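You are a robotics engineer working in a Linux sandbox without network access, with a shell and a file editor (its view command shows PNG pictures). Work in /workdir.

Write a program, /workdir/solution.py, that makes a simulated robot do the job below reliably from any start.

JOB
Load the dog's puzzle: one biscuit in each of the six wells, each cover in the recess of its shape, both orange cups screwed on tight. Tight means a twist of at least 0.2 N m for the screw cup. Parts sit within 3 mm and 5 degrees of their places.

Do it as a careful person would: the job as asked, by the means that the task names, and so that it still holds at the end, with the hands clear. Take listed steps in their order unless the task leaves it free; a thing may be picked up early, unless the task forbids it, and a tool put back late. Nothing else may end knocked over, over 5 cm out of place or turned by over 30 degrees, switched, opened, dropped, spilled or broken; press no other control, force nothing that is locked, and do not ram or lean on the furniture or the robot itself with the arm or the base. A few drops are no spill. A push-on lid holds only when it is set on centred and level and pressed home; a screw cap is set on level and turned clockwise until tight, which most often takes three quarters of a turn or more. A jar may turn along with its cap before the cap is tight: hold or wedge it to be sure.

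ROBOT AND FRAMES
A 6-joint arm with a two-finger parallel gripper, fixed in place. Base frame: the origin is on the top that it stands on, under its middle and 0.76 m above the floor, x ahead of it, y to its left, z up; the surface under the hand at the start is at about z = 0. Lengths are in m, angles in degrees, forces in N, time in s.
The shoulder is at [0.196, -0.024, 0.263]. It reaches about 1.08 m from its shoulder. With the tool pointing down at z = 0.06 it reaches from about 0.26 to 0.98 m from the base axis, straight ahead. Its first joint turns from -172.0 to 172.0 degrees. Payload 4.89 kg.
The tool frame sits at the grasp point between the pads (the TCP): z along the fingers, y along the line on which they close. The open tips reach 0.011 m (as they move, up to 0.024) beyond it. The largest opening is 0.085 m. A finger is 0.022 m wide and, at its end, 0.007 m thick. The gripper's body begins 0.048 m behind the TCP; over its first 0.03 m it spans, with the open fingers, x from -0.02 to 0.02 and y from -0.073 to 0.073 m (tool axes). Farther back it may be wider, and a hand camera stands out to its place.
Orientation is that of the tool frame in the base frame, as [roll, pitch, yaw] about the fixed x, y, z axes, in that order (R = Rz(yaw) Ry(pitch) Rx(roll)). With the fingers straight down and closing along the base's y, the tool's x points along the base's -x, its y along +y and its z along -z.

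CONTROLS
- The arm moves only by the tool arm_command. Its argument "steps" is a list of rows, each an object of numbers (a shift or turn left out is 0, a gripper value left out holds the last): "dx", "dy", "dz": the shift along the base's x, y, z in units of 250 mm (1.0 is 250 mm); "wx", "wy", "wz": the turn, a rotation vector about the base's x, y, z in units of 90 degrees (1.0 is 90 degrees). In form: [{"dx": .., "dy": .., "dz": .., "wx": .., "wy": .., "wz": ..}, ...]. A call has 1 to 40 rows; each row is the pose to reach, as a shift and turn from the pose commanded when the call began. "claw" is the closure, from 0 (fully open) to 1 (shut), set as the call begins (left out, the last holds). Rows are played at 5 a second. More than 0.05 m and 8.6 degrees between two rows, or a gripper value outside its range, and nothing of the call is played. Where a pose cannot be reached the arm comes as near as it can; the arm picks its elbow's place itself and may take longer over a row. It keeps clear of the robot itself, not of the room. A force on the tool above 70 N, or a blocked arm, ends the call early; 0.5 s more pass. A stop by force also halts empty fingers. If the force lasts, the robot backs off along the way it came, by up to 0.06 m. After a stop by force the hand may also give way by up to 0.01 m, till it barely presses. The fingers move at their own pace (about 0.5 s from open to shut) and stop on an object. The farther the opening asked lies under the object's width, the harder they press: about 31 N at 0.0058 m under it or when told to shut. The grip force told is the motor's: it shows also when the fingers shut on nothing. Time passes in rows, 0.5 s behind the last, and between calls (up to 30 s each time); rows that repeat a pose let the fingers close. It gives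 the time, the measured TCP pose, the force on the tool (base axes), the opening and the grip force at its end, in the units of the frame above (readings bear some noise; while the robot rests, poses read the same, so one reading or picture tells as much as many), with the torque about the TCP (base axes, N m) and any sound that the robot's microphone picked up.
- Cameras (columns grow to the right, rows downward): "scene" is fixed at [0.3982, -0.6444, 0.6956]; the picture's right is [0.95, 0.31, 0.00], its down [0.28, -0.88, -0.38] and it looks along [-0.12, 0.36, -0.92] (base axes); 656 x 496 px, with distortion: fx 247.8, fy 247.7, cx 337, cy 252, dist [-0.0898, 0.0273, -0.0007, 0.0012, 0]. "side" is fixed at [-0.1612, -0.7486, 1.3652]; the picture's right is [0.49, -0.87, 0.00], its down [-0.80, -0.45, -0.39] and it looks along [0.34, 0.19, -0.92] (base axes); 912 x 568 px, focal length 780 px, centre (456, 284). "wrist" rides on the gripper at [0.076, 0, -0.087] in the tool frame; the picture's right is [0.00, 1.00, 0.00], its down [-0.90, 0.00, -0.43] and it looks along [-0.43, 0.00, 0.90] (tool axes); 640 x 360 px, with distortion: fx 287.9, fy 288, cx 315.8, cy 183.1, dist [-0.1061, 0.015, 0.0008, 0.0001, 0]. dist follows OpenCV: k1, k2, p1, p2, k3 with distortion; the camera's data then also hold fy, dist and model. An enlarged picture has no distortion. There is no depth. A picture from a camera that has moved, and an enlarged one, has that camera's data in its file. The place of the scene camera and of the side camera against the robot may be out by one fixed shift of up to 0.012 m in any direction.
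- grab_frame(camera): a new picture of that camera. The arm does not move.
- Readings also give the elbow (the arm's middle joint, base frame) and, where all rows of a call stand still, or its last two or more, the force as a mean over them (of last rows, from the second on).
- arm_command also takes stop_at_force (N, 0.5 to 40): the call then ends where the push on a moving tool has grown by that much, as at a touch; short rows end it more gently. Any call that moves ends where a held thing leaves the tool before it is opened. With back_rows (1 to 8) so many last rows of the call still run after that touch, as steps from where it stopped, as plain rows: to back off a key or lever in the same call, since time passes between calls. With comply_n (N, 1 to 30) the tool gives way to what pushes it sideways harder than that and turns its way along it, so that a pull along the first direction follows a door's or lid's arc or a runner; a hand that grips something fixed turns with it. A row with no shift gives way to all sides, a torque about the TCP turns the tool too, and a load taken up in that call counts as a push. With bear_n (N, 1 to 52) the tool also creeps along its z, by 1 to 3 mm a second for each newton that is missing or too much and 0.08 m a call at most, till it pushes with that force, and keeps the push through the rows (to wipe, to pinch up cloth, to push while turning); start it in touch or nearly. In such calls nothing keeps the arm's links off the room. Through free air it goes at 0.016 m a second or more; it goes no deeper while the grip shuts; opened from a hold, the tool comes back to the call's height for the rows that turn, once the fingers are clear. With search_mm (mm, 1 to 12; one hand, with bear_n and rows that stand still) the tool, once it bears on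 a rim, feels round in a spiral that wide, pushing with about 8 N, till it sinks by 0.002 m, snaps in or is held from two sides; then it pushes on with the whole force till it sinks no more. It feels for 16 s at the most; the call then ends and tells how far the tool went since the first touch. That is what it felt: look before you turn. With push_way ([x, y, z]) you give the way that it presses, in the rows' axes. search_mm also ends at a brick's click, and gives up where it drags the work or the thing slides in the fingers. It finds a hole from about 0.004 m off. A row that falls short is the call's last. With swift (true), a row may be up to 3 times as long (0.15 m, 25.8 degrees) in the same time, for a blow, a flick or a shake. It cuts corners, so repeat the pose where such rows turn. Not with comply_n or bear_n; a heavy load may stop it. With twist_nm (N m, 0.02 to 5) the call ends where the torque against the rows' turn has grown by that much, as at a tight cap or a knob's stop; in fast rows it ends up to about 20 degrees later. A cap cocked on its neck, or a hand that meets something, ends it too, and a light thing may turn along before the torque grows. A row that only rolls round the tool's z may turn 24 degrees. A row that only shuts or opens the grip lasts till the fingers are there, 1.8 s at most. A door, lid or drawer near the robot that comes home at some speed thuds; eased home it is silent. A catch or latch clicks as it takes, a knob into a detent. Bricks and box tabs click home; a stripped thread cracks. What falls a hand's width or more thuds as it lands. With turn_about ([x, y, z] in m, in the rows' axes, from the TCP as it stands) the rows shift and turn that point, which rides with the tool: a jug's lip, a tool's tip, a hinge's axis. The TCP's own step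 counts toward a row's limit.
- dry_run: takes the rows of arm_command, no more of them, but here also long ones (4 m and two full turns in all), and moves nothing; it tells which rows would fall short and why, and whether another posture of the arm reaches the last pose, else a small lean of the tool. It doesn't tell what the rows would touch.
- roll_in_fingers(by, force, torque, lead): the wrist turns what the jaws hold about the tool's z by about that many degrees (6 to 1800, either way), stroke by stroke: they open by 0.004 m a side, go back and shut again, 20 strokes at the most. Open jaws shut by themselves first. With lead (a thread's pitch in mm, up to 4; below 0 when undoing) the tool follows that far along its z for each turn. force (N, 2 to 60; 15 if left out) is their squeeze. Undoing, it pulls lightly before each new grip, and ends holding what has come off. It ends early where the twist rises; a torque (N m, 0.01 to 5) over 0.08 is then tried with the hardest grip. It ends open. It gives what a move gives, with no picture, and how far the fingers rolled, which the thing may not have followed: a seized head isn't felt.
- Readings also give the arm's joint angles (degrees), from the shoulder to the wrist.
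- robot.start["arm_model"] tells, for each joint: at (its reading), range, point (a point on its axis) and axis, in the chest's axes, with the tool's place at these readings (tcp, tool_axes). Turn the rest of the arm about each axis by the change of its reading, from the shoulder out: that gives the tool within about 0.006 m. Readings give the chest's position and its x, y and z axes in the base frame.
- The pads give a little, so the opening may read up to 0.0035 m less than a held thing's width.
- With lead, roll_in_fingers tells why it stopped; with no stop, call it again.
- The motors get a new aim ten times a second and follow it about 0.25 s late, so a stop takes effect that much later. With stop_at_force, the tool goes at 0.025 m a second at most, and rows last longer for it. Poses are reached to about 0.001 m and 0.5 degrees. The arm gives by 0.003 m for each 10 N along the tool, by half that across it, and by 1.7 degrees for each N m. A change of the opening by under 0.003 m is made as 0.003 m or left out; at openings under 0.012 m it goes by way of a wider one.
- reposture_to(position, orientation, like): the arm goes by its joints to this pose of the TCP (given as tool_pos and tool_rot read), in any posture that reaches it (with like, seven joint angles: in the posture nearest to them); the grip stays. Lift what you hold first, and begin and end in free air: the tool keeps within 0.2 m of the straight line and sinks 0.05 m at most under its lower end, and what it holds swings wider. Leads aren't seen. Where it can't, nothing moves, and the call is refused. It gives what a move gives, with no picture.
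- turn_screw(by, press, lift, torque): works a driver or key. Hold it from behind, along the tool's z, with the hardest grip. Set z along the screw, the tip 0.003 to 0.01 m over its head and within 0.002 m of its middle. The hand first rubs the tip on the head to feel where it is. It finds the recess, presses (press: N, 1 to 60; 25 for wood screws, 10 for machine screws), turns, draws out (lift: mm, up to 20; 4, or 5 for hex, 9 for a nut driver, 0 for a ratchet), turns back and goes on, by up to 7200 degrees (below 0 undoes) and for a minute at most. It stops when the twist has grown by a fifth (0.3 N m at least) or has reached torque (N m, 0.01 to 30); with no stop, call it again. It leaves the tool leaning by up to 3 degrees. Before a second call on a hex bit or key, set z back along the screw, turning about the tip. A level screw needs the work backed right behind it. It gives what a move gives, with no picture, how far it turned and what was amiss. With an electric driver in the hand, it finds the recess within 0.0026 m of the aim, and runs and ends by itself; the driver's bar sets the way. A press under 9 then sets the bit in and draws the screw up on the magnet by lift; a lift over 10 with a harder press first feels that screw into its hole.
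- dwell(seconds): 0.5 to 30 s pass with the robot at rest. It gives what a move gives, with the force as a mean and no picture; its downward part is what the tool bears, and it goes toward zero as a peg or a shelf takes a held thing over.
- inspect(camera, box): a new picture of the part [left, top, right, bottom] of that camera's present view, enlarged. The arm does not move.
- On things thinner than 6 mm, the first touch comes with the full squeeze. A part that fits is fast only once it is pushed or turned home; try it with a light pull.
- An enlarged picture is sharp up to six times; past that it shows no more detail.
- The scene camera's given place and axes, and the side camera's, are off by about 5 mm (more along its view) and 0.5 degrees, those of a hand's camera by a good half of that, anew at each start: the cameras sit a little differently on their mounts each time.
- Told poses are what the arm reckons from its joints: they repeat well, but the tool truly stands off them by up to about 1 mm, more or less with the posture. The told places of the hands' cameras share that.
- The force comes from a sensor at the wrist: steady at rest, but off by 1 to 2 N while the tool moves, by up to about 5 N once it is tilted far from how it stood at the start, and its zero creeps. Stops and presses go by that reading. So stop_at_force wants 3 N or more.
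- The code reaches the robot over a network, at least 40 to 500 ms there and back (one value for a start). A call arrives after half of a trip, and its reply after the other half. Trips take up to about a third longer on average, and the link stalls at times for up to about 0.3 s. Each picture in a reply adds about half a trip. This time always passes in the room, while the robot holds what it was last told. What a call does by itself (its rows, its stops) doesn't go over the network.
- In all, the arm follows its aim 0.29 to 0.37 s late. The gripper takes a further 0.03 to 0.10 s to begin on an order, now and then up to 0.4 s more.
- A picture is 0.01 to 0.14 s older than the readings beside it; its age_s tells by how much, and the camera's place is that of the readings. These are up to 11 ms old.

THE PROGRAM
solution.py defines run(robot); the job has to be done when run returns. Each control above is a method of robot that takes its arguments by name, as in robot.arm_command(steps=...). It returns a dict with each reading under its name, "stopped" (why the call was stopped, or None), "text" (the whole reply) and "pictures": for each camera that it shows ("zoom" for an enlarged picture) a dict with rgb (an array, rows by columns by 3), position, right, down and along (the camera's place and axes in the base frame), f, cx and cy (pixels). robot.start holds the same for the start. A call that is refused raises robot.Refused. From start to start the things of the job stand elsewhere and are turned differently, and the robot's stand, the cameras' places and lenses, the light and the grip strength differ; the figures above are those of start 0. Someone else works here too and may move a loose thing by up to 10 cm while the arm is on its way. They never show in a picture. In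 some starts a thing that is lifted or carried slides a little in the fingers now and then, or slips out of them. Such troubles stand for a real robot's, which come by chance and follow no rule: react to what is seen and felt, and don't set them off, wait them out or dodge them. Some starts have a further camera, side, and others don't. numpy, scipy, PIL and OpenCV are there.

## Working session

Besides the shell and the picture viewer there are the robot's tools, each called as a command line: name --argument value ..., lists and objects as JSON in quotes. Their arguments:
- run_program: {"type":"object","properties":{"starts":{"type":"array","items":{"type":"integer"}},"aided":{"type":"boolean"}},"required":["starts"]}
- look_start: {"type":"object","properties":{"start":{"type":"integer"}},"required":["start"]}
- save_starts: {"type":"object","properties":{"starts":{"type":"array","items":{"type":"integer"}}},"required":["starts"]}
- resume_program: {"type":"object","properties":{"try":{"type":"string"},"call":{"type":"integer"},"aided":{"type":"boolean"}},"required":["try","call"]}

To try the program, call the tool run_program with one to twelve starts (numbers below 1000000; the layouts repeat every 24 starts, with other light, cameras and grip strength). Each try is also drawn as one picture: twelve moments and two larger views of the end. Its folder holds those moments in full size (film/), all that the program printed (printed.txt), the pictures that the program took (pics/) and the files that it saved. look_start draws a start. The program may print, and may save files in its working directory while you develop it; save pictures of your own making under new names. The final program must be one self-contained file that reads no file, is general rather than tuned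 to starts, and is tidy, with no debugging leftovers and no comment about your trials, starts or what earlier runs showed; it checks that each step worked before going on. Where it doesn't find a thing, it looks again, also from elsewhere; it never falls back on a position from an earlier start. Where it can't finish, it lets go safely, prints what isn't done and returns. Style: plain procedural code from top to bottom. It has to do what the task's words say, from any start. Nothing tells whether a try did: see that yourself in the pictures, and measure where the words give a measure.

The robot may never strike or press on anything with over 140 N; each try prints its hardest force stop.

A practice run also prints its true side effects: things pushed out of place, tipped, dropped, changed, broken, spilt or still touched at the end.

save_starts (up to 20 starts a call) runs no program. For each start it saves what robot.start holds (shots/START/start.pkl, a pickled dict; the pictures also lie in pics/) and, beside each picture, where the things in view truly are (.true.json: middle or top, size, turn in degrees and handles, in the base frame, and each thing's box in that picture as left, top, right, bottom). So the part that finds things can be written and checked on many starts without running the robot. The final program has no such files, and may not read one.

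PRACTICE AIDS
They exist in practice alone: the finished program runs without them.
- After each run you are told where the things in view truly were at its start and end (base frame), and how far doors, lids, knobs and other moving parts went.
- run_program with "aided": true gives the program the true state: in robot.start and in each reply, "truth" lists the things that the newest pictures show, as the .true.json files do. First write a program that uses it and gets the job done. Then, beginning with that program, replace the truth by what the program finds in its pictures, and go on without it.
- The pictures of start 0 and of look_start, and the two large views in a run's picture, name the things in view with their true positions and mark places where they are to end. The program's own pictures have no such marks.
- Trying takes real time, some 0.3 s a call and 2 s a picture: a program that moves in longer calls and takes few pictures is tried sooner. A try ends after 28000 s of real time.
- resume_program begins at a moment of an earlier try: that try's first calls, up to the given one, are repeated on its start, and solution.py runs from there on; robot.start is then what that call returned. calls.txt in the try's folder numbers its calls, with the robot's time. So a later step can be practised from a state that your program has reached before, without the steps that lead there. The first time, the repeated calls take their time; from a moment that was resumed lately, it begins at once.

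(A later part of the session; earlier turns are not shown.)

```bash
cd /workdir; cat src/c_camera.py src/d_fit.py
```

```text
# ---------------------------------------------------------------- pictures

def make_view(picture):
    """A picture of the hand camera, whose steady place also tells best where the tool stands."""
    told = shift(*picture["position"])
    told[:3, :3] = np.array([picture["right"], picture["down"], picture["along"]]).T
    W.mountings.append(inverse(W.reading) @ told)
    W.tool = told @ inverse(np.mean(W.mountings, axis=0))
    smooth = cv2.GaussianBlur(picture["rgb"].astype(np.float32), (0, 0), 0.8)
    return SimpleNamespace(
        told=told, camera=told @ W.mount_error, image=np.log(smooth + 12), size=np.array(smooth.shape[1::-1]),
        focal=np.array([picture["f"], picture.get("fy", picture["f"])]), dist=picture.get("dist", np.zeros(5)),
        centre=np.array([picture["cx"], picture["cy"]]), hand=placed(W.tool, hand_solids(W.opening)))


def project(view, points):
    """Pixels of base-frame points; what lies far outside the view lands far outside the picture."""
    local = (points - view.camera[:3, 3]) @ view.camera[:3, :3]
    depth = np.maximum(local[..., 2], 1e-6)
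    x, y = local[..., 0] / depth, local[..., 1] / depth
    k1, k2, p1, p2, _ = view.dist
    r2 = np.minimum(x * x + y * y, 3.0)
    radial = 1 + k1 * r2 + k2 * r2 * r2
    bent = np.stack([x * radial + 2 * p1 * x * y + p2 * (r2 + 2 * x * x),
                     y * radial + 2 * p2 * x * y + p1 * (r2 + 2 * y * y)], axis=-1)
    return np.clip(bent * view.focal + view.centre, -9999, 9999)


def in_picture(view, pixels, margin=2):
    return ((pixels > margin) & (pixels < view.size - 1 - margin)).all(axis=-1)


def sample(image, pixels):
    return cv2.remap(image, pixels.astype(np.float32), None, cv2.INTER_LINEAR, borderMode=cv2.BORDER_REPLICATE)


def snap():
    return make_view(W.robot.grab_frame(camera="wrist")["pictures"]["wrist"])


def snap_close(point, radius):
    """An enlarged picture of the hand camera round a point."""
    lens = SimpleNamespace(**{**vars(W.lens), "camera": W.tool @ np.mean(W.mountings, axis=0) @ W.mount_error})
    middle = project(lens, point)
    half = min(lens.focal[1] * radius / np.linalg.norm(point - lens.camera[:3, 3]), lens.size[1] / 2 - 2)
    half = half * lens.size / lens.size[1]
    middle = np.clip(middle, half, lens.size - half)
    window = [int(value) for value in np.r_[middle - half, middle + half]]
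    return make_view(W.robot.inspect(camera="wrist", box=window)["pictures"]["zoom"])


def look_at(point, span, slant=(0, 0, -1), opening=FULL_OPENING, facing=None, strictness=1.0):
    """Brings the hand camera to `span` from the point, looking as nearly along `slant` as it can.

    With `facing`, the picture's downward direction is to be that one.
    """
    ray = unit(np.array([-0.26, 0, 0.97]))
    here = posture_of(W.tool)
    swing = np.degrees(np.arctan2(point[1] - W.arm.axis[1], point[0] - W.arm.axis[0]))
    choices = []
    for spin, pitch, roll in product(range(0, 360, 30), (-45, -30, -15, 0, 15, 30), (-30, -15, 0, 15, 30, 45)):
        pose = turn(z=swing) @ turn(y=pitch, x=roll) @ turn(z=spin)
        pose[:3, :3] = pose[:3, :3] @ POINTING_DOWN
        pose[:3, 3] = point - pose[:3, :3] @ (CAMERA_AT + span * ray)
        askew = np.degrees(np.arccos(np.clip(pose[:3, :3] @ ray @ unit(np.array(slant, float)), -1, 1)))
        cost = strictness * askew + 0.3 * np.hypot(pitch, roll) + 0.06 * abs(posture_of(pose)[5] - here[5])
        choices.append((cost + (0 if facing is None else 40 * (1 + pose[:3, 0] @ facing)), pose))
    spheres, solids = moving_spheres(opening), obstacles()
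    screens = STAND + card_solids()
    tries = 0
    for _, pose in sorted(choices, key=lambda choice: choice[0]):
        if clearance(pose, spheres, solids) > 0.01 and not hidden(point[None], apply(pose, CAMERA_AT), screens, -0.003):
            if travel(pose, None if W.held else opening):
                return True
            tries += 1
            if tries == 8:
                break
    return False


# ---------------------------------------------------------------- edge models
# A model has a row for each point on an edge: place (0:3), outward normal (3:6), when it shows (6),
# how far the thing's colour reaches inward (7), and which change of log colour to expect inward (8:11).

ALWAYS, FAR_SIDE, NEAR_SIDE = 0, 1, -1
ANY_CHANGE, LIGHTER, REDDER = np.zeros(3), np.full(3, 0.33), np.array([1.4, -2.2, 0.8])
TINTS = {"square": np.array([1.0, -1.4, 0.4]), "pentagon": np.array([-0.8, 0.9, -0.1]),
         "round": np.array([-0.3, 1.3, -1.0]), "hexagon": np.array([-0.7, 0.0, 0.7]),
         "cup": np.array([1.3, 0.0, -0.9]), "biscuit": np.array([-1.0, 2.4, -0.4])}
SHEET = np.hypot(CARD_LEAN, CARD_TOP)
CARD_FACE = turn(x=np.degrees(np.arctan2(CARD_TOP, CARD_LEAN)))


def edge_rows(points, normals, height, change, shows=ALWAYS, depth=1.0):
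    rows = np.tile([0, 0, height, 0, 0, 0, shows, depth, *change], (len(points), 1)).astype(float)
    rows[:, :2], rows[:, 3:5] = points, normals
    return rows


def circle(radius, count, at=(0.0, 0.0), first=0.0, last=360.0):
    angles = np.radians(first + (np.arange(count) + 0.5) / count * (last - first))
    normals = np.c_[np.cos(angles), np.sin(angles)]
    return at + radius * normals, normals


def outline(sides, apothem, at=(0.0, 0.0)):
    if not sides:
        return circle(apothem, 36, at)
    shares = np.tile(np.linspace(-0.85, 0.85, 36 // sides), sides) * np.tan(np.pi / sides)
    normals = np.repeat(side_normals(sides)[:, :2], 36 // sides, axis=0)
    return at + apothem * (normals + shares[:, None] * normals[:, ::-1] * [-1, 1]), normals


def rectangle(size, at=(0.0, 0.0)):
    points, normals = outline(4, 0.5)
    return at + points * size, normals


def biscuit_edges():
    quarter = np.vstack([
        edge_rows(*circle(LOBE_RADIUS, 8, LOBE_AT, -50, 155), BISCUIT_TOP, ANY_CHANGE, depth=0.004),
        edge_rows([[x, WAIST] for x in (0.001, 0.004, 0.007)], [0, 1], BISCUIT_TOP, ANY_CHANGE, depth=0.004)])
    rows = [quarter * [sx, sy, 1, sx, sy, 1, 1, 1, 1, 1, 1] for sx, sy in product((-1, 1), repeat=2)]
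    dots = [edge_rows(*circle(0.001, 4, (x, 0)), BISCUIT_TOP, -LIGHTER, depth=0.001) for x in (-0.008, 0, 0.008)]
    return np.vstack(rows + dots)


def cover_edges(kind):
    sides, apothem, _ = COVERS[kind]
    return np.vstack([edge_rows(*outline(sides, apothem), COVER_TOP - 0.0003, TINTS[kind], FAR_SIDE, 0.008),
                      edge_rows(*outline(sides, apothem), 0.0003, TINTS[kind], NEAR_SIDE, 0.008),
                      edge_rows(*circle(KNOB_RADIUS, 24), KNOB_TOP - 0.001, -TINTS[kind], FAR_SIDE, 0.008)])


def cup_edges():
    dots = [edge_rows(*circle(0.0019, 4, at), CUP_TOP, -LIGHTER, depth=0.0019) for at in circle(0.012, 6)[0]]
    return np.vstack([edge_rows(*circle(CUP_RADIUS, 48), CUP_TOP - 0.002, TINTS["cup"], FAR_SIDE, 0.008),
                      edge_rows(*circle(CUP_RADIUS, 24), 0.0005, TINTS["cup"], NEAR_SIDE, 0.008)] + dots)


def puzzle_edges():
    painted = [edge_rows(*outline(sides, apothem, WELLS[kind]), PUZZLE_TOP, TINTS[kind], depth=0.0017)
               for kind, (sides, _, apothem) in COVERS.items()]
    mouths = [edge_rows(*circle(WELL_RADIUS, 24, WELLS[name]), NECK_TOP, -LIGHTER, NEAR_SIDE) for name in NECKS]
    return np.vstack(painted + mouths)


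def puzzle_sketch():
    wells = [edge_rows(*circle(0.026, 6, at), PUZZLE_TOP, -LIGHTER) for at in WELLS.values()]
    return np.vstack([edge_rows(*rectangle((0.28, 0.195)), PUZZLE_TOP, LIGHTER)] + wells)


EDGES = {"biscuit": biscuit_edges(), "cup": cup_edges(), **{kind: cover_edges(kind) for kind in COVERS},
         "puzzle": puzzle_edges(), "puzzle sketch": puzzle_sketch(),
         "card": edge_rows(*rectangle((2 * CARD_HALF, SHEET), (0, SHEET / 2)), 0.0, [-0.3, 0.0, 0.7], depth=0.005),
         "plate": edge_rows(*circle(PLATE_RADIUS, 36), PLATE_TOP, 0.4 * TINTS["hexagon"]),
         **{name: edge_rows(*rectangle(size), BOARD_TOP, REDDER) for name, size in BOARD_SIZES.items()}}


# ---------------------------------------------------------------- fitting a model to pictures

# Which of x, y, z and the three turns a fit may change.
FLAT, RAISED, TILTED, FREE = np.array([[1, 1, 0, 0, 0, 1], [1, 1, 1, 0, 0, 1], [1, 1, 0, 1, 1, 1], [1] * 6])


def pixel_size(view, points):
    return np.linalg.norm(points - view.camera[:3, 3], axis=-1) / view.focal[0]


def facing_right(edges, points, normals, view):
    """Which edge points lie on the side of the thing where they show against the background."""
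    return edges[:, 6] * ((points - view.camera[:3, 3]) * normals).sum(axis=-1) >= 0


def strength(edges, change):
    """How strongly these changes of log colour (last axis) are the ones that the edges (next to last) expect."""
    return np.where(edges[:, 8:].any(axis=1), (change * edges[:, 8:]).sum(axis=-1),
                    0.6 * np.linalg.norm(change, axis=-1))


def unhidden(edges, pose, view, screens):
    points = apply(pose, edges[:, :3])
    return edges[~hidden(points, view.camera[:3, 3], view.hand + screens, 0.0005)]


def match(edges, poses, view, reach):
    """For each pose: how well the view shows the edges within `reach`, summed, and how many lie in the view."""
    points = edges[:, :3] @ poses[:, :3, :3].transpose(0, 2, 1) + poses[:, None, :3, 3]
    normals = edges[:, 3:6] @ poses[:, :3, :3].transpose(0, 2, 1)
    reach = np.maximum(reach, 1.5 * pixel_size(view, poses[:, None, :3, 3]))
    inner = project(view, points - normals * np.minimum(reach, edges[:, 7])[..., None])
    outer = project(view, points + normals * reach[..., None])
    seen = in_picture(view, inner) & in_picture(view, outer) & facing_right(edges, points, normals, view)
    inside = sample(view.image, inner)
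    shown = np.tanh(strength(edges, inside - sample(view.image, outer)) / 0.25)
    plain = ~edges[:, 8:].any(axis=1)
    if plain.any():
        unlike = inside[:, plain] - np.median(inside[:, plain], axis=1, keepdims=True)
        shown[:, plain] *= 1.3 * np.exp(-(unlike ** 2).sum(axis=-1) / 0.04) - 0.3
    return (shown * seen).sum(axis=1), seen.sum(axis=1)


def scores(models, poses, views, reach):
    """The mean match of each pose over the views; a pose that is little seen scores low."""
    results = []
    for first in range(0, len(poses), 4000):
        total, count = np.sum([match(edges, poses[first:first + 4000], view, reach)
                               for edges, view in zip(models, views) if len(edges)], axis=0)
        results.append(total / (count + 12))
    return np.concatenate(results)


def nudged(poses, steps):
    """The poses shifted and turned (in radians) about their own places, in the base's axes."""
    moved = np.broadcast_to(poses, (len(steps), 4, 4)).copy()
    moved[:, :3, :3] = Rotation.from_rotvec(steps[:, 3:]).as_matrix() @ moved[:, :3, :3]
    moved[:, :3, 3] += steps[:, :3]
    return moved


def pose_grid(pose, half, step, yaws):
    span = np.arange(-half, half + step / 2, step)
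    return nudged(pose, np.array([[x, y, 0, 0, 0, np.radians(yaw)] for x, y, yaw in product(span, span, yaws)]))


def search(model, views, poses, spread, finest, free=FLAT, screens=()):
    """Breeds the best of the poses, ever more finely; gives the winner and its score."""
    edges = EDGES[model]
    size = np.linalg.norm(edges[:, :2], axis=1).max()
    models = [edges] * len(views)
    while True:
        marks = scores(models, poses, views, spread)
        best = poses[np.argsort(-marks)[:12]]
        if spread <= finest:
            return best[0], marks.max()
        models = [unhidden(edges, best[0], view, list(screens)) for view in views]
        if not any(map(len, models)):
            return best[0], 0.0
        parents = best[np.arange(70 * free.sum()) % len(best)]
        steps = W.random.normal(size=(len(parents), 6)) * free * spread / [1.6, 1.6, 1.6, size, size, 1.6 * size]
        poses = np.vstack([best, nudged(parents, steps)])
        spread *= 0.75


def find_edges(edges, pose, view, reach):
    """Looks across each edge point for its edge; gives the points, the planes they belong in, and weights."""
    points, normals = apply(pose, edges[:, :3]), edges[:, 3:6] @ pose[:3, :3].T
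    pixel = pixel_size(view, pose[:3, 3])
    offsets = np.linspace(-1, 1, 41) * (reach + 3 * pixel)
    pixels = project(view, points + offsets[:, None, None] * normals)
    seen = in_picture(view, pixels).all(axis=0) & facing_right(edges, points, normals, view)
    colours = sample(view.image, pixels)
    lag = int(np.clip(np.ceil(1.5 * pixel / (offsets[1] - offsets[0])), 2, 10))
    slopes = strength(edges, colours[:-2 * lag] - colours[2 * lag:])
    offsets = offsets[lag:-lag, None]
    peak = (slopes * (1 - 0.5 * (offsets / offsets[-1]) ** 2)).argmax(axis=0)
    top = slopes[peak, np.arange(len(edges))]
    near = np.maximum(slopes - 0.6 * top, 0) * (abs(np.arange(len(offsets))[:, None] - peak) <= 2 * lag) + 1e-9
    found = points + normals * ((near * offsets).sum(axis=0) / near.sum(axis=0))[:, None]
    planes = unit(np.cross(np.cross(pose[:3, 2], normals), found - view.camera[:3, 3]))
    gaps = ((found - points) * planes).sum(axis=1)
    return points[seen], planes[seen], gaps[seen], np.clip(top / 0.15 - 0.25, 0, 1)[seen]


def refine(model, views, pose, reach, free=FLAT, screens=(), calibrate=False):
    """Moves the pose till its edges lie on those in the views; gives it and the share of edges that do.

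    With `calibrate`, the hand camera's mounting error is solved for as well.
    """
    for reach in reach * np.array([1, 1, 0.6, 0.4, 0.25, 0.15, 0.15]):
        rows, wanted, hits = [np.zeros((0, 12))], [np.zeros(0)], [np.zeros(12)]
        for view in views:
            edges = unhidden(EDGES[model], pose, view, list(screens))
            if len(edges):
                points, planes, gaps, trust = find_edges(edges, pose, view, reach)
                noise = 0.0002 + 0.5 * pixel_size(view, pose[:3, 3])
                weights = np.sqrt(trust / (1 + (gaps / (noise + 0.3 * reach)) ** 2) ** 2) / noise
                eye, axes = view.camera[:3, 3], view.camera[:3, :3]
                rows.append(weights[:, None] * np.c_[planes, np.cross(points - pose[:3, 3], planes),
                                                     -planes @ axes, -np.cross(points - eye, planes) @ axes])
                wanted.append(weights * gaps)
                hits.append((trust > 0.2) & (abs(gaps) < 2 * noise))
        rows = np.vstack(rows) * np.r_[free, [calibrate] * 6]
        stiffness = np.repeat([300, 10, 600, 700], 3) ** 2
        mounting = np.r_[np.zeros(6), W.mount_error[:3, 3], np.radians(turn_between(np.eye(4), W.mount_error))]
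        step = np.linalg.solve(rows.T @ rows + np.diag(stiffness),
                               rows.T @ np.concatenate(wanted) - stiffness * mounting)
        pose = nudged(pose, step[None, :6])[0]
        if calibrate:
            W.mount_error = W.mount_error @ nudged(np.eye(4), step[None, 6:])[0]
            for view in views:
                view.camera = view.told @ W.mount_error
    return pose, np.concatenate(hits).mean()
```

```bash
cd /workdir; cat src/e_find.py src/f_grasp.py
```

```text
# ---------------------------------------------------------------- finding the parts

# The range of hue angles of each kind, which glare hardly changes, and the log colour of the puzzle's wood.
HUES = {"square": (-25, 25), "pentagon": (115, 178), "round": (73, 105), "hexagon": (-165, -105),
        "cup": (33, 72), "biscuit": (50, 76)}
WOOD = np.array([0.17, 0.07, -0.16])
TOPS = {"biscuit": BISCUIT_TOP, "cup": CUP_TOP, **dict.fromkeys(COVERS, COVER_TOP)}


def colours_at(view, points):
    return sample(view.image, project(view, points)[None])[0]


def looks_like(kind, pose, view):
    """Whether the top of a part at this pose has the hue of its kind."""
    spots = circle(0.004, 12)[0] * (3.5, 1) if kind == "biscuit" else circle(0.021, 12)[0]
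    red, green, blue = np.median(colours_at(view, apply(pose, np.c_[spots, np.full(12, TOPS[kind])])), axis=0) - W.white
    hue = np.degrees(np.arctan2(green - blue, red - green))
    return HUES[kind][0] < hue < HUES[kind][1] and np.hypot(green - blue, red - green) > 0.25


def ground_under(point):
    """The height of what a thing at this point would lie on."""
    tops = placed(W.puzzle, puzzle_solids()[:1]) + [placed(pose, [prop_solid(name)])[0] for name, pose in W.props.items()]
    heights = [PUZZLE_TOP] + [BOARD_TOP] * len(W.props)
    spot = np.array([point[0], point[1], 0.0])
    return max([0.0] + [height for top, height in zip(tops, heights) if gap_to(top, spot) < 0])


def screens_for(part=None):
    """What can stand between the camera and a thing."""
    screens = STAND + card_solids()
    for other in W.parts:
        if other is not part and other.score > 0.35:
            screens += placed(W.tool @ W.grip if other is W.held else other.pose, part_solids(other.kind))
    return screens


def likely_spots(kind, view, centre, half):
    """Points near the centre where a patch of the kind's colour stands out, the plainest first."""
    step = 0.002
    span = np.arange(-half, half, step)
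    grid = np.dstack([*np.meshgrid(span + centre[0], span + centre[1]), np.full((len(span),) * 2, TOPS[kind] + 0.008)])
    pixels = project(view, grid)
    tint = sample(view.image, pixels) @ TINTS[kind].astype(np.float32)
    size = (0.005 if kind == "biscuit" else 0.016) / step
    relief = cv2.GaussianBlur(tint, (0, 0), size) - cv2.GaussianBlur(tint, (0, 0), 2.5 * size)
    peaks = (relief == cv2.dilate(relief, np.ones((17, 17)))) & (relief > 0.04) & in_picture(view, pixels, 8)
    spots = grid[peaks][np.argsort(-relief[peaks])]
    return spots[~hidden(spots, view.camera[:3, 3], view.hand + STAND + card_solids(), 0.002)]


def tilts_of(pose, kind):
    """The pose, and others with the top in the same place but leaning."""
    top = shift(z=TOPS[kind])
    leans = [(0, 0)] + [lean * way for lean in ((15, 30, 42) if kind == "biscuit" else (8, 16)) for way in circle(1, 8)[0]]
    return np.array([pose @ top @ shift(*offset) @ turn(*lean) @ inverse(top) for lean in leans
                     for offset in product((-0.003, 0, 0.003), repeat=2)])


def parts_in(view, kind, centre, half):
    """The parts of this kind that the view shows near the centre, each with its score."""
    found = []
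    for spot in likely_spots(kind, view, centre, half)[:24 if kind == "biscuit" else 4]:
        eye, ground = view.camera[:3, 3], ground_under(spot)
        spot = spot + (eye - spot) * (ground + TOPS[kind] - spot[2]) / (eye - spot)[2]
        poses = pose_grid(shift(spot[0], spot[1], ground), 0.009, 0.003, range(0, 180, 12))
        pose, score = search(kind, [view], poses, 0.003, 0.0015, screens=STAND + card_solids())
        if score > 0.1:
            pose, score = search(kind, [view], tilts_of(pose, kind), 0.0025, 0.0008, TILTED, STAND + card_solids())
        if score > 0.3 and looks_like(kind, pose, view):
            found.append(SimpleNamespace(kind=kind, pose=pose, score=score, well=None, misses=[]))
    return found


def note_parts(view, centre, half):
    """Brings the list of loose parts up to date with what the view shows near the centre."""
    def apart(a, b):
        return np.linalg.norm(a.pose[:2, 3] - b.pose[:2, 3])

    def in_sight(part):
        spot = apply(part.pose, [[0, 0, TOPS[part.kind]]])
        return (abs(spot[0, :2] - centre[:2]).max() < half - 0.02 and in_picture(view, project(view, spot), 25)[0]
                and not hidden(spot, view.camera[:3, 3], view.hand + STAND + card_solids(), 0.01)[0])

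    def room_of(part):
        return 0.018 if part.kind == "biscuit" else 0.034

    wanted = {"biscuit"} | ({"cup"} | set(COVERS)) - {part.kind for part in W.parts if part.well in COVERS}
    fresh = sorted((part for kind in wanted for part in parts_in(view, kind, centre, half)), key=lambda part: -part.score)
    known, W.parts = W.parts, [part for part in W.parts if part.well or part is W.held]
    for part in fresh + [part for part in known if not part.well and part is not W.held and not in_sight(part)]:
        if all(apart(part, other) > max(room_of(part), room_of(other)) for other in W.parts):
            part.misses = next((old.misses for old in known if old.kind == part.kind and apart(old, part) < 0.01), [])
            W.parts.append(part)


def note_props(view, centre):
    """Looks for the boards and the plate near the centre of a wide view."""
    screens = screens_for() + placed(W.puzzle, puzzle_solids())
    for names, half, yaws in ((list(BOARD_SIZES), 0.17, range(0, 180, 6)), (["plate"], 0.45, [0])):
        fits = [(*search(name, [view], pose_grid(shift(*centre[:2]), half, 0.015, yaws), 0.01, 0.002, screens=screens), name)
                for name in names]
        pose, score, name = max(fits, key=lambda fit: fit[1])
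        if score > max(0.2 if name == "plate" else 0.15, W.prop_scores.get(name, 0)):
            W.props[name], W.prop_scores[name] = refine(name, [view], pose, 0.004, screens=screens)[0], score


def survey(point, span):
    """Looks down on a point of the table and notes what lies round it."""
    if not look_at(point, span):
        return False
    view = snap()
    if span > 0.3:
        note_props(view, point)
    note_parts(view, point, 0.8 * span)
    return True


def lookouts():
    """Points round the puzzle to look for parts at; first those to either side of it, as seen from the card."""
    frame = shift(*W.puzzle[:2, 3])
    frame[:3, :3] = (W.puzzle if W.card is None else W.card)[:3, :3]
    spots = [(0.33, 0), (-0.33, 0), (0, 0), (0.3, -0.2), (-0.3, -0.2), (0.45, 0.1), (-0.45, 0.1), (0, -0.28),
             (0.3, 0.25), (-0.3, 0.25), (0.55, -0.15), (-0.55, -0.15)]
    return [apply(frame, [*spot, 0]) for spot in spots]


def measure_part(part, views):
    """Fits a part's whole pose to close views; tells whether they show it there."""
    screens = screens_for(part)
    poses = np.concatenate([tilts_of(levelled(part.pose), part.kind), [part.pose]])
    pose, score = search(part.kind, views, poses, 0.0025, 0.0004, FREE, screens)
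    pose, share = refine(part.kind, views, pose, 0.001, FREE, screens)
    ground = ground_under(pose[:3, 3])
    if tilt_of(pose) < 4 and abs(pose[2, 3] - ground) < 0.004:
        pose = levelled(pose)
        pose[2, 3] = ground
        pose = refine(part.kind, views, pose, 0.002, FLAT, screens)[0]
    if score < (0.18 if part.kind == "biscuit" else 0.45) or share < 0.62:
        return False
    part.pose = pose
    return True


# ---------------------------------------------------------------- finding the puzzle and the card

def well_pose(name, height):
    return W.puzzle @ shift(*WELLS[name], height)


def set_puzzle(pose):
    """Notes the puzzle's place; what is already in it has moved with it."""
    for part in W.parts:
        if part.well:
            part.pose = pose @ inverse(W.puzzle) @ part.pose
    W.puzzle = pose


def look_around(swing):
    """Four pictures from high up, the hand turned by a quarter between them."""
    posture = posture_of(W.tool)
    high = np.r_[posture[0], min(posture[1], 0.7), 0.40, 0, 0, posture[5]]
    follow(sweep(posture, np.r_[posture[:2], max(posture[2], 0.33), posture[3:]]))
    views = []
    for spin in np.array([135, 45, -45, -135]) * (1 if posture[5] > 0 else -1):
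        high[0], high[5] = posture[0] + swing, spin
        follow(sweep(posture_of(W.tool), high))
        views.append(snap())
    return views


def spot_puzzle(views, centre, half, calibrate=False):
    """Searches the views for the puzzle; tells whether they show it."""
    rough, _ = search("puzzle sketch", views, pose_grid(shift(*centre[:2]), half, 0.02, range(0, 180, 10)), 0.012, 0.004)
    screens = STAND + card_solids()
    pose, _ = max((search("puzzle", views, np.array([rough @ turn(z=yaw)]), 0.008, 0.002, screens=screens)
                   for yaw in (0, 180)), key=lambda fit: fit[1])
    pose, share = refine("puzzle", views, pose, 0.006, screens=screens, calibrate=calibrate)
    if share > 0.55:
        set_puzzle(pose)
    return share > 0.55


def spot_card(views, poses):
    pose, score = search("card", views, poses, 0.015, 0.002)
    if score > 0.3:
        W.card = refine("card", views, pose, 0.004)[0] @ inverse(CARD_FACE)
    return score > 0.3


def find_scene():
    """Finds the puzzle, and the card that faces it, before the arm swings anywhere."""
    for swing in (0, 0, 30, -60):
        views = look_around(swing)
        if spot_puzzle(views, W.tool[:3, 3], 0.6, calibrate=True):
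            break
    else:
        raise Failed("the puzzle was not found")
    poses = pose_grid(W.puzzle @ CARD_FACE, 0.42, 0.02, range(0, 360, 5))
    towards = np.einsum("nij,ni->nj", poses[:, :3, :3], W.puzzle[:3, 3] - poses[:, :3, 3])
    spot_card(views, poses[(towards[:, 1] < 0) & (abs(towards[:, 0]) < 0.28)])
    bare = apply(W.puzzle, [[x, y, PUZZLE_TOP] for x in (-0.044, 0.044) for y in (-0.08, -0.01, 0, 0.01, 0.08)])
    wood = [colours_at(view, bare)[in_picture(view, project(view, bare)) & ~hidden(bare, view.camera[:3, 3], view.hand)]
            for view in views]
    W.white = np.median(np.vstack(wood), axis=0) - WOOD


def calibrate_camera():
    """Measures how the hand camera sits on its mount, from near and far views of the puzzle."""
    for _ in range(3):
        views, before = [], W.mount_error
        for span, yaw in ((0.33, 0), (0.16, 0), (0.16, 120), (0.16, 240)):
            facing = turn(z=yaw)[:3, :3] @ W.tool[:3, 0] if not views else turn(z=yaw)[:3, :3] @ first
            first = first if views else facing
            if look_at(apply(W.puzzle, [0, 0, PUZZLE_TOP]), span, facing=unit(facing * [1, 1, 0]), strictness=0.2):
                views.append(snap())
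        pose, _ = refine("puzzle", views, W.puzzle, 0.006, screens=screens_for(), calibrate=True)
        pose, share = refine("puzzle", views, pose, 0.002, screens=screens_for(), calibrate=True)
        if share > 0.85:
            return set_puzzle(pose)
        W.mount_error = before
        find_puzzle_again()


def find_puzzle_again():
    for slant in ((0, 0, -1), (0.4, 0, -1), (0, 0.4, -1), (-0.3, -0.3, -1)):
        if look_at(W.puzzle[:3, 3], 0.38, slant) and spot_puzzle([snap()], W.puzzle[:3, 3], 0.24):
            return
    raise Failed("the puzzle was lost from sight")


def check_puzzle():
    """Measures the puzzle anew from close by; tells whether it is still where it was."""
    view, screens = snap(), screens_for()
    pose, share = refine("puzzle", [view], W.puzzle, 0.005, screens=screens)
    pose, share = refine("puzzle", [view], pose, 0.002, RAISED, screens)
    if share > 0.65 and abs(pose[2, 3]) < 0.004:
        set_puzzle(pose)
        return True
    find_puzzle_again()
    return False


# ---------------------------------------------------------------- taking a part

# For each way to hold a part: its width, the opening to come down with, and the height of the tips on it.
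HOLDS = {"waist": (0.019, 0.032, 0.002), "ends": (0.040, 0.053, 0.002), "knob": (0.018, 0.036, 0.013),
         "cup": (0.059, 0.076, 0.007)}
STAND_OFF = 0.04


def grasp_pose(pose, hold, yaw, lean, higher=0.0):
    """The tool on a part: closing across `yaw`, leaning about the closing line, its lowest corner centred."""
    width, _, height = HOLDS[hold]
    dip = 0.011 * np.sin(np.radians(lean))
    down = np.eye(4)
    down[:3, :3] = POINTING_DOWN
    return pose @ turn(z=yaw) @ shift(-dip, 0, height + higher + abs(dip)) @ turn(y=lean) @ down @ shift(z=-tip_reach(width))


def grasps_for(part):
    """Ways to take the part with a clear hand, as (hold, tool pose), the best first."""
    if part.kind == "biscuit":
        ways = [("waist", 0, 0), ("waist", 180, 0), ("ends", 90, 30), ("ends", 270, 30)]
        leans, lifts, strain = (0, -8, 8, -16, 16, -24, 24, -32, 32, -40, 40), (0, 0.0015, 0.003, 0.0045, 0.006), 0.5
    else:
        ways = [("cup" if part.kind == "cup" else "knob", yaw, 0) for yaw in range(0, 360, 15)]
        leans, lifts, strain = (0, -6, 6, -12, 12, -18, 18, -26, 26), (0, 0.003), 1.5
    here, choices = posture_of(W.tool), []
    for (hold, yaw, cost), lean, higher in product(ways, leans, lifts):
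        pose = grasp_pose(part.pose, hold, yaw, lean, higher)
        cost += strain * abs(lean) + 0.3 * (180 - tilt_of(pose)) + 4000 * higher + 0.04 * abs(posture_of(pose)[5] - here[5])
        cost += sum(60 / (1 + (angle_between(pose, miss) / 15) ** 2) for miss in part.misses)
        choices.append((cost, hold, pose))
    solids, clear = obstacles(part), []
    for cost, hold, pose in sorted(choices, key=lambda choice: choice[0]):
        if len(clear) >= 12 and cost > min(choice[0] for choice in clear):
            break
        width, opening, _ = HOLDS[hold]
        gap = min(clearance(pose, hand_spheres(opening), solids), clearance(pose, hand_spheres(width), solids))
        if gap > 0.0005 and clearance(pose @ shift(z=-STAND_OFF), hand_spheres(opening), solids) > 0.002:
            sides = clearance(shift(z=0.002) @ pose, hand_spheres(opening + 0.005), solids)
            clear.append((cost + 6000 * max(0.0, 0.003 - sides), hold, pose))
    return [choice[1:] for choice in sorted(clear, key=lambda choice: choice[0])]


def approach(part):
    """Brings the open hand in front of the best grasp that the arm can reach."""
    for hold, pose in grasps_for(part)[:12]:
        if travel(pose @ shift(z=-STAND_OFF), HOLDS[hold][1], then=[pose]):
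            return hold, pose
    part.misses.append(W.tool)
    raise Failed(f"there is no clear way to take the {part.kind}")


def close_look(part):
    return snap_close(apply(part.pose, [0, 0, 0.01]), 0.036 if part.kind == "biscuit" else 0.05)


def loose(kind):
    """The loose parts of a kind, the surest and least troublesome first."""
    parts = [part for part in W.parts if part.kind == kind and not part.well]
    return sorted(parts, key=lambda part: len(part.misses) - part.score)


def locate(kind):
    """Finds a loose part of this kind and leaves the hand camera close over it."""
    places = lookouts()
    for _ in range(30):
        if W.lost_at is not None:
            place, W.lost_at = W.lost_at, None
            survey(place, 0.28)
        elif loose(kind):
            part = loose(kind)[0]
            place = part.pose[:3, 3]
            if not survey(place, 0.2):
                W.parts.remove(part)
            near = [part for part in loose(kind) if np.linalg.norm(part.pose[:2, 3] - place[:2]) < 0.03]
            if near:
                view = close_look(near[0])
                if measure_part(near[0], [view]):
                    return near[0], view
                W.parts.remove(near[0])
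        elif places:
            survey(places.pop(0), 0.36)
    raise Failed(f"no {kind} was found")


def take(kind):
    """Takes a loose part of this kind and lifts it."""
    part, view = locate(kind)
    approach(part)
    if not measure_part(part, [view, close_look(part)]):
        raise Failed(f"the {kind} is no longer where it was")
    hold, pose = approach(part)
    width = HOLDS[hold][0]
    part.misses.append(pose)
    if feel_to(pose):
        if distance(W.tool, pose) > 0.003:
            follow(line(W.tool, pose @ shift(z=-STAND_OFF), 0.015))
            raise Failed(f"the fingers met something beside the {kind}")
        rise(0.001)
    set_opening(width - 0.006)
    if abs(W.opening - width) > 0.004:
        set_opening(HOLDS[hold][1])
        follow(line(W.tool, pose @ shift(z=-STAND_OFF), 0.015))
        raise Failed(f"the fingers missed the {kind}")
    W.held, W.hold, W.held_width, W.grip = part, hold, W.opening, inverse(W.tool) @ part.pose
    rise(0.03)


def check_grip():
    """Measures how the part sits in the fingers, where it may have slid or turned."""
    kind, pose = W.held.kind, W.tool @ W.grip
    view = snap_close(apply(pose, [0, 0, 0.01]), 0.03 if kind == "biscuit" else 0.04)
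    for spread in (0.001, 0.003, 0.006):
        found, score = search(kind, [view], np.array([pose]), spread, 0.0003, FREE)
        found, share = refine(kind, [view], found, 0.001, FREE)
        if score > 0.35:
            W.grip = inverse(W.tool) @ found
            return


def release(opening=None):
    W.held.pose, W.held = W.tool @ W.grip, None
    set_opening(opening or HOLDS[W.hold][1])


def put_down(pose):
    """Sets the held part down at this pose, lets go and draws back."""
    goal = pose @ inverse(W.grip)
    if travel(shift(z=0.025) @ goal):
        feel_to(shift(z=-0.003) @ goal, 4.0)
    else:
        feel_to(shift(z=-(W.tool @ W.grip)[2, 3]) @ W.tool, 4.0)
    release()
    rise(0.04)
```

```bash
cd /workdir; cat src/g_job.py src/z_debug.py
```

```text
# ---------------------------------------------------------------- the card

def shoulder_gap(card):
    """The least room between the card and the shoulder while the arm works round the puzzle."""
    middle = np.degrees(np.arctan2(W.puzzle[1, 3] - W.arm.axis[1], W.puzzle[0, 3] - W.arm.axis[0]))
    upper = np.vstack([arm_spheres(pose_of([swing, 0.5, 0.1, 0, 0, 0]))[0]
                       for swing in np.arange(max(-110, middle - 80), middle + 45, 3)])
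    return (gap_to(placed(card, [card_solid()])[0], upper[:, :3]) - upper[:, 3]).min()


def look_at_card():
    middle = apply(W.card, [0, CARD_LEAN / 2, CARD_TOP / 2])
    return (look_at(middle, 0.42, W.card[:3, :3] @ [0, 0.3, -1], facing=-W.card[:3, 1], strictness=0.5)
            and spot_card([snap()], pose_grid(W.card @ CARD_FACE, 0.12, 0.015, range(-24, 25, 4))))


def slide_card(goal):
    """Pinches the middle of the card's top edge and slides the card to the goal."""
    for _ in range(3):
        if not look_at_card():
            continue
        if distance(W.card, goal) < 0.008:
            return
        card, way = W.card, goal[:3, 3] - W.card[:3, 3]
        for yaw in (0, 180):
            pinch = card @ CARD_FACE @ shift(0, SHEET - 0.002, -0.0015) @ turn(x=-90) @ turn(z=yaw)
            pinch[:3, :3] = pinch[:3, :3] @ POINTING_DOWN
            if travel(pinch @ shift(z=-0.045), 0.035, then=[pinch, shift(*way) @ pinch]):
                if not feel_to(pinch, 3.0):
                    set_opening(0.0)
                    feel_to(shift(*way) @ W.tool, 10.0)
                    W.card = shift(*(W.tool - pinch)[:2, 3]) @ card
                    set_opening(0.035)
                follow(line(W.tool, W.tool @ shift(z=-0.06), 0.015))
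                break
    if not look_at_card() or distance(W.card, goal) > 0.02:
        print("The card could not be slid to its place.")


def make_room():
    """Where the shoulder would sweep through the card, slides the card aside; it goes back at the end."""
    if W.card is None or shoulder_gap(W.card) > 0.002:
        return
    survey(max(lookouts()[:2], key=np.linalg.norm), 0.36)
    look_at_card()
    away = np.sign((W.card[:3, 3] - W.arm.axis) @ W.card[:3, 0])
    things = [apply(part.pose, EDGES[part.kind][:, :3]) for part in W.parts if part.score > 0.45]
    things += [apply(pose, EDGES[name][:, :3]) for name, pose in W.props.items() if name != "plate"]
    things = np.vstack(things + [apply(W.puzzle, EDGES["puzzle sketch"][:, :3])])
    for back in (0.004, 0.012, 0.022):
        goals = [W.card @ shift(away * along, back) for along in np.arange(0.01, 0.135, 0.005)]
        goal = next((goal for goal in goals if shoulder_gap(goal) > 0.012), goals[-1])
        if gap_to(placed(goal, [card_solid()])[0], things).min() > 0.008:
            break
    W.card_home = W.card
    slide_card(goal)


# ---------------------------------------------------------------- loading the puzzle

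def line_up(goals_now, height):
    """Carries the held part to `height` over its place and measures both again till they agree.

    goals_now gives the tool poses that would put the part in its place; the one reached is returned.
    """
    def cost(goal):
        return 180 - tilt_of(goal) + 0.1 * abs(posture_of(goal)[5] - posture_of(W.tool)[5])

    for _ in range(5):
        for goal in sorted(goals_now(), key=cost):
            if travel(shift(z=height) @ goal, then=[goal]):
                break
        else:
            raise Failed(f"there is no clear way to bring the {W.held.kind} to its place")
        check_grip()
        if check_puzzle():
            better = min(goals_now(), key=lambda other: angle_between(other, goal))
            if distance(better, goal) < 0.006 and angle_between(better, goal) < 6:
                follow(line(W.tool, shift(z=height / 2) @ better, 0.01, 2.0))
                return better
    raise Failed(f"the {W.held.kind} could not be lined up with its place")


def height_over(pose):
    """How far the underside of the held part is above this pose."""
    return (W.tool @ W.grip)[2, 3] - pose[2, 3]


def holds_biscuit(well):
    """Looks straight into a well."""
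    if not look_at(well_pose(well, WELL_FLOOR)[:3, 3], 0.17, strictness=2.0) or not check_puzzle():
        look_at(well_pose(well, WELL_FLOOR)[:3, 3], 0.17, strictness=2.0)
        check_puzzle()
    floor = well_pose(well, WELL_FLOOR)
    view = snap_close(floor[:3, 3], 0.034)
    pose, score = search("biscuit", [view], pose_grid(floor, 0.003, 0.001, range(0, 180, 4)), 0.0012, 0.0005)
    return score > 0.2 and refine("biscuit", [view], pose, 0.001)[1] > 0.5


def load_biscuit(well):
    take("biscuit")
    if W.hold == "ends":
        rests = [W.puzzle @ shift(x, 0, PUZZLE_TOP) @ turn(z=yaw) for x in (-0.044, 0.044) for yaw in (0, 90, 180, 270)]
        rests = lambda: [W.puzzle @ shift(x, 0, PUZZLE_TOP) @ turn(z=yaw) @ inverse(W.grip)
                         for x in (-0.044,) for yaw in (0, 90, 180, 270)]
        goal = line_up(rests, 0.03)
        feel_to(shift(z=-0.003) @ goal, 4.0)
        part = W.held
        release()
        rise(0.04)
        part.misses, part.score = [], 1.0
        return load_biscuit(well)
    mouth = NECK_TOP if well in NECKS else LEDGE

    def goals_now():
        middle = apply(W.grip, [0, 0, BISCUIT_TOP / 2])
        down = np.eye(4)
        down[:3, :3] = POINTING_DOWN
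        return [well_pose(well, mouth - 0.0005) @ turn(z=yaw) @ down @ shift(*-middle) for yaw in range(0, 360, 30)]

    for _ in range(3):
        goal = line_up(goals_now, 0.035)
        if not feel_to(goal, 3.0) or distance(W.tool, goal) < 0.0025:
            break
        rise(0.02)
    else:
        raise Failed("the biscuit would not go into its well")
    part = W.held
    release(W.opening + 0.006)
    W.parts.remove(part)
    rise(0.04)
    if not holds_biscuit(well):
        raise Failed("the biscuit does not lie in its well")


def fit_cover(kind):
    take(kind)
    part, sides = W.held, COVERS[kind][0] or 12

    def goals_now():
        return [well_pose(kind, LEDGE) @ turn(z=360 * side / sides) @ inverse(W.grip) for side in range(sides)]

    for _ in range(5):
        goal = line_up(goals_now, 0.03)
        feel_to(shift(z=-0.003) @ goal, 4.0)
        if height_over(well_pose(kind, LEDGE)) > 0.003:
            note(W.robot.arm_command(steps=[{}] * 3, bear_n=8, search_mm=3, push_way=[0, 0, -1]))
        if height_over(well_pose(kind, LEDGE)) < 0.003:
            break
        rise(0.015)
    else:
        raise Failed(f"the {kind} cover would not go into its recess")
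    release()
    part.well = kind
    rise(0.04)
    close_look(part)


def screw_cup(neck):
    take("cup")
    part = W.held

    def goals_now():
        return [well_pose(neck, NECK_TOP) @ turn(z=yaw) @ inverse(W.grip) for yaw in range(0, 360, 30)]

    goal = line_up(goals_now, 0.025)
    feel_to(shift(z=-0.008) @ goal, 4.0)
    release()
    part.well = neck
    rise(0.04)
    close_look(part)
    upright = [grasp_pose(well_pose(neck, part.pose[2, 3] - W.puzzle[2, 3]), "cup", yaw, 0) for yaw in range(0, 360, 15)]
    for pose in sorted(upright, key=lambda pose: abs(posture_of(pose)[5] - posture_of(W.tool)[5])):
        if travel(shift(z=0.03) @ pose, 0.076, then=[pose]):
            break
    feel_to(pose)
    for _ in range(3):
        note(W.robot.roll_in_fingers(by=720, force=25, torque=0.35, lead=4))
        break
    set_opening(0.076)
    rise(0.04)
    close_look(part)


def tidy_hand():
    """Lets go of what the hand holds, back where it lay, and draws the hand up."""
    if W.held is not None:
        put_down(W.held.pose)
    if W.tool[2, 3] < 0.09:
        rise(0.04)


def attempt(step, place, tries=6):
    """Does one step of the job, beginning it anew after a mishap; tells whether it worked."""
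    for _ in range(tries):
        try:
            tidy_hand()
            step(place)
            return True
        except (Failed, W.robot.Refused) as trouble:
            print(f"{place}: {trouble}")
    return False


def run(robot):
    vars(W).update(robot=robot, arm=arm_measures(robot.start), random=np.random.default_rng(0), mountings=[],
                   mount_error=np.eye(4), puzzle=None, card=None, card_home=None, props={}, prop_scores={},
                   parts=[], held=None, lost_at=None)
    note(robot.start)
    W.lens = make_view(robot.start["pictures"]["wrist"])
    find_scene()
    make_room()
    calibrate_camera()
    for place in lookouts()[:2]:
        survey(place, 0.36)
    source = np.mean([part.pose[:3, 3] for part in loose("biscuit")[:6]], axis=0)
    for well in sorted(WELLS, key=lambda well: -np.linalg.norm(well_pose(well, 0)[:3, 3] - source)):
        attempt(load_biscuit, well)
    for kind in COVERS:
        attempt(fit_cover, kind)
    for neck in NECKS:
        attempt(screw_cup, neck)
    if W.card_home is not None:
        slide_card(W.card_home)
    rise(0.1)


# ---- development harness (not part of the final program)
import pickle as _pk, time as _time
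np.set_printoptions(precision=1, suppress=True, linewidth=220)
_log = open("log.txt", "w"); _depth = [0]; _dump = []; _truth = {}
def _f(x):
    if isinstance(x, np.ndarray) and x.shape == (4, 4):
        return f"<{x[0,3]*1e3:.1f} {x[1,3]*1e3:.1f} {x[2,3]*1e3:.1f} y{np.degrees(np.arctan2(x[1,0],x[0,0])):.1f} t{min(tilt_of(x),180-tilt_of(x)):.1f}>"
    if isinstance(x, np.ndarray): return str(x * 1e3) if x.size < 7 else f"arr{x.shape}"
    if isinstance(x, (float, np.floating)): return f"{x:.4g}"
    if isinstance(x, SimpleNamespace): return f"{x.kind}{_f(x.pose)}s{x.score:.2f}" if hasattr(x, "kind") else f"v{getattr(x,'n','')}"
    if isinstance(x, (tuple, list)): return "(" + ",".join(map(_f, x[:8])) + ")"
    return "fn" if callable(x) else str(x)
def _w(*a): print(" " * _depth[0], *a, file=_log, flush=True)
def _wrap(name, quiet_in=(), short=None):
    g = globals()[name]
    def f(*a, **k):
        mute = any(n in _stack for n in quiet_in)
        if not mute and short is None: _w(f"[{W.reply.get('t',0) if hasattr(W,'reply') else 0:.0f}s #{_calls[0]}]", name, *map(_f, a))
        _stack.append(name); _depth[0] += 1
        try: r = g(*a, **k)
        except Failed as e:
            if not mute: _w("FAILED", name, e)
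            raise
        finally: _stack.pop(); _depth[0] -= 1
        if not mute and short is not None: _w(name, short(a, r))
        elif not mute and r is not None: _w(" ->", name, _f(r))
        return r
    globals()[name] = f
_stack = []; _calls = [0]
for _n in "find_scene make_room slide_card calibrate_camera survey load_biscuit fit_cover screw_cup take line_up holds_biscuit find_puzzle_again tidy_hand put_down".split():
    if _n != "tidy_hand": _wrap(_n)
_wrap("search", ("parts_in",), lambda a, r: f"{a[0]} {_f(a[1])} {_f(r)}")
_wrap("refine", ("parts_in",), lambda a, r: f"{a[0]} {_f(r)}")
_wrap("note_parts", (), lambda a, r: " ".join(f"{p.kind[:3]}({p.pose[0,3]*1e3:.0f},{p.pose[1,3]*1e3:.0f} {p.score:.2f})" for p in W.parts if not p.well))
_wrap("approach", (), lambda a, r: f"{_f(r)} {posture_of(r[1])}")
_wrap("look_at", (), lambda a, r: f"{r} {posture_of(W.tool)}")
_wrap("feel_to", (), lambda a, r: f"{r} goal {_f(a[0])} at {_f(W.tool)} F {W.reply['wrist_force']}")
_wrap("check_grip", (), lambda a, r: f"grip {_f(W.grip)} {turn_between(np.diag([-1.,1,-1,1]), W.grip)}")
_wrap("set_opening", (), lambda a, r: f"{a[0]:.4f} -> {W.opening} {W.reply['grasp_force']}N" + (f" grip {_f(W.grip)}" if W.held else ""))
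_mv = make_view
def make_view(picture):
    v = _mv(picture); v.n = _calls[0]
    _dump.append(dict(n=v.n, stack=list(_stack), pic={k: x for k, x in picture.items() if k != "rgb"}, tool=W.tool, opening=W.opening,
                      he=W.mount_error, puzzle=W.puzzle, card=W.card, props=dict(W.props), grip=W.grip if W.held else None, white=getattr(W, "white", None),
                      held=W.held.kind if W.held else None, parts=[(p.kind, p.pose, p.score, p.well) for p in W.parts], truth=_truth.get("t")))
    return v
class _Robot:
    def __init__(s, r): s.r = r; s.start = r.start; s.Refused = r.Refused
    def __getattr__(s, n):
        def f(**k):
            _calls[0] += 1
            r = getattr(s.r, n)(**k)
            if r.get("truth"): _truth["t"] = r["truth"]
            if r.get("stopped") or "out of reach" in r["text"] or n == "roll_in_fingers" or "search_mm" in k or "twist_nm" in k or "sound" in r["text"] or "thud" in r["text"]:
                _w("!!", f"#{_calls[0]}", n, " ".join(r["text"].split())[:420 if n != "arm_command" or "search_mm" in k else 200] if not r.get("stopped") or n != "arm_command" or "search_mm" in k else r["stopped"],
                   {x: r[x] for x in r if "sound" in x or "heard" in x})
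            if n == "dry_run" and "would fall short" in r["text"]: _w("dry:", r["text"][:130])
            return r
        return f
_run = run
def run(robot):
    try: _run(_Robot(robot))
    finally: _pk.dump(_dump, open("dump.pkl", "wb"))
```

```bash
cd /workdir/runs/013_start33; wc log.txt; grep -v -E '^ *(search) .*arr\(|^ *search (biscuit|cup|square|pentagon|round|hexagon) \(v[0-9]+\) ' log.txt | wc; cat printed.txt | head -30; grep -n -E 'load_biscuit|fit_cover|screw_cup|slide_card' log.txt | cut -c1-120
```

```text
  8025  65947 538973 log.txt
    983    9611   71378
round: no biscuit was found
round: no biscuit was found
round: no biscuit was found
round: no biscuit was found
round: no biscuit was found
round: no biscuit was found
108:  [40s #15] slide_card <518.6 -222.6 -0.0 y0.2 t0.0>
306: [107s #53] load_biscuit pentagon
387: [151s #78] load_biscuit hexagon
477: [197s #103] load_biscuit far neck
577: [240s #128] load_biscuit near neck
661: [282s #153] load_biscuit square
731:  [319s #173] load_biscuit square
915: [364s #201] load_biscuit round
1997:  FAILED load_biscuit no biscuit was found
1998: [501s #245] load_biscuit round
3067:  FAILED load_biscuit no biscuit was found
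3068: [648s #290] load_biscuit round
4065:  FAILED load_biscuit no biscuit was found
4066: [788s #332] load_biscuit round
5234:  FAILED load_biscuit no biscuit was found
5235: [934s #379] load_biscuit round
6312:  FAILED load_biscuit no biscuit was found
6313: [1077s #424] load_biscuit round
7481:  FAILED load_biscuit no biscuit was found
7482: [1225s #472] fit_cover square
7581: [1270s #495] fit_cover pentagon
7684: [1311s #517] fit_cover round
7772: [1353s #539] fit_cover hexagon
7853: [1393s #561] screw_cup far neck
7936: [1475s #589] screw_cup near neck
8015: [1571s #617] slide_card <463.6 -226.8 0.0 y0.2 t0.0>
```

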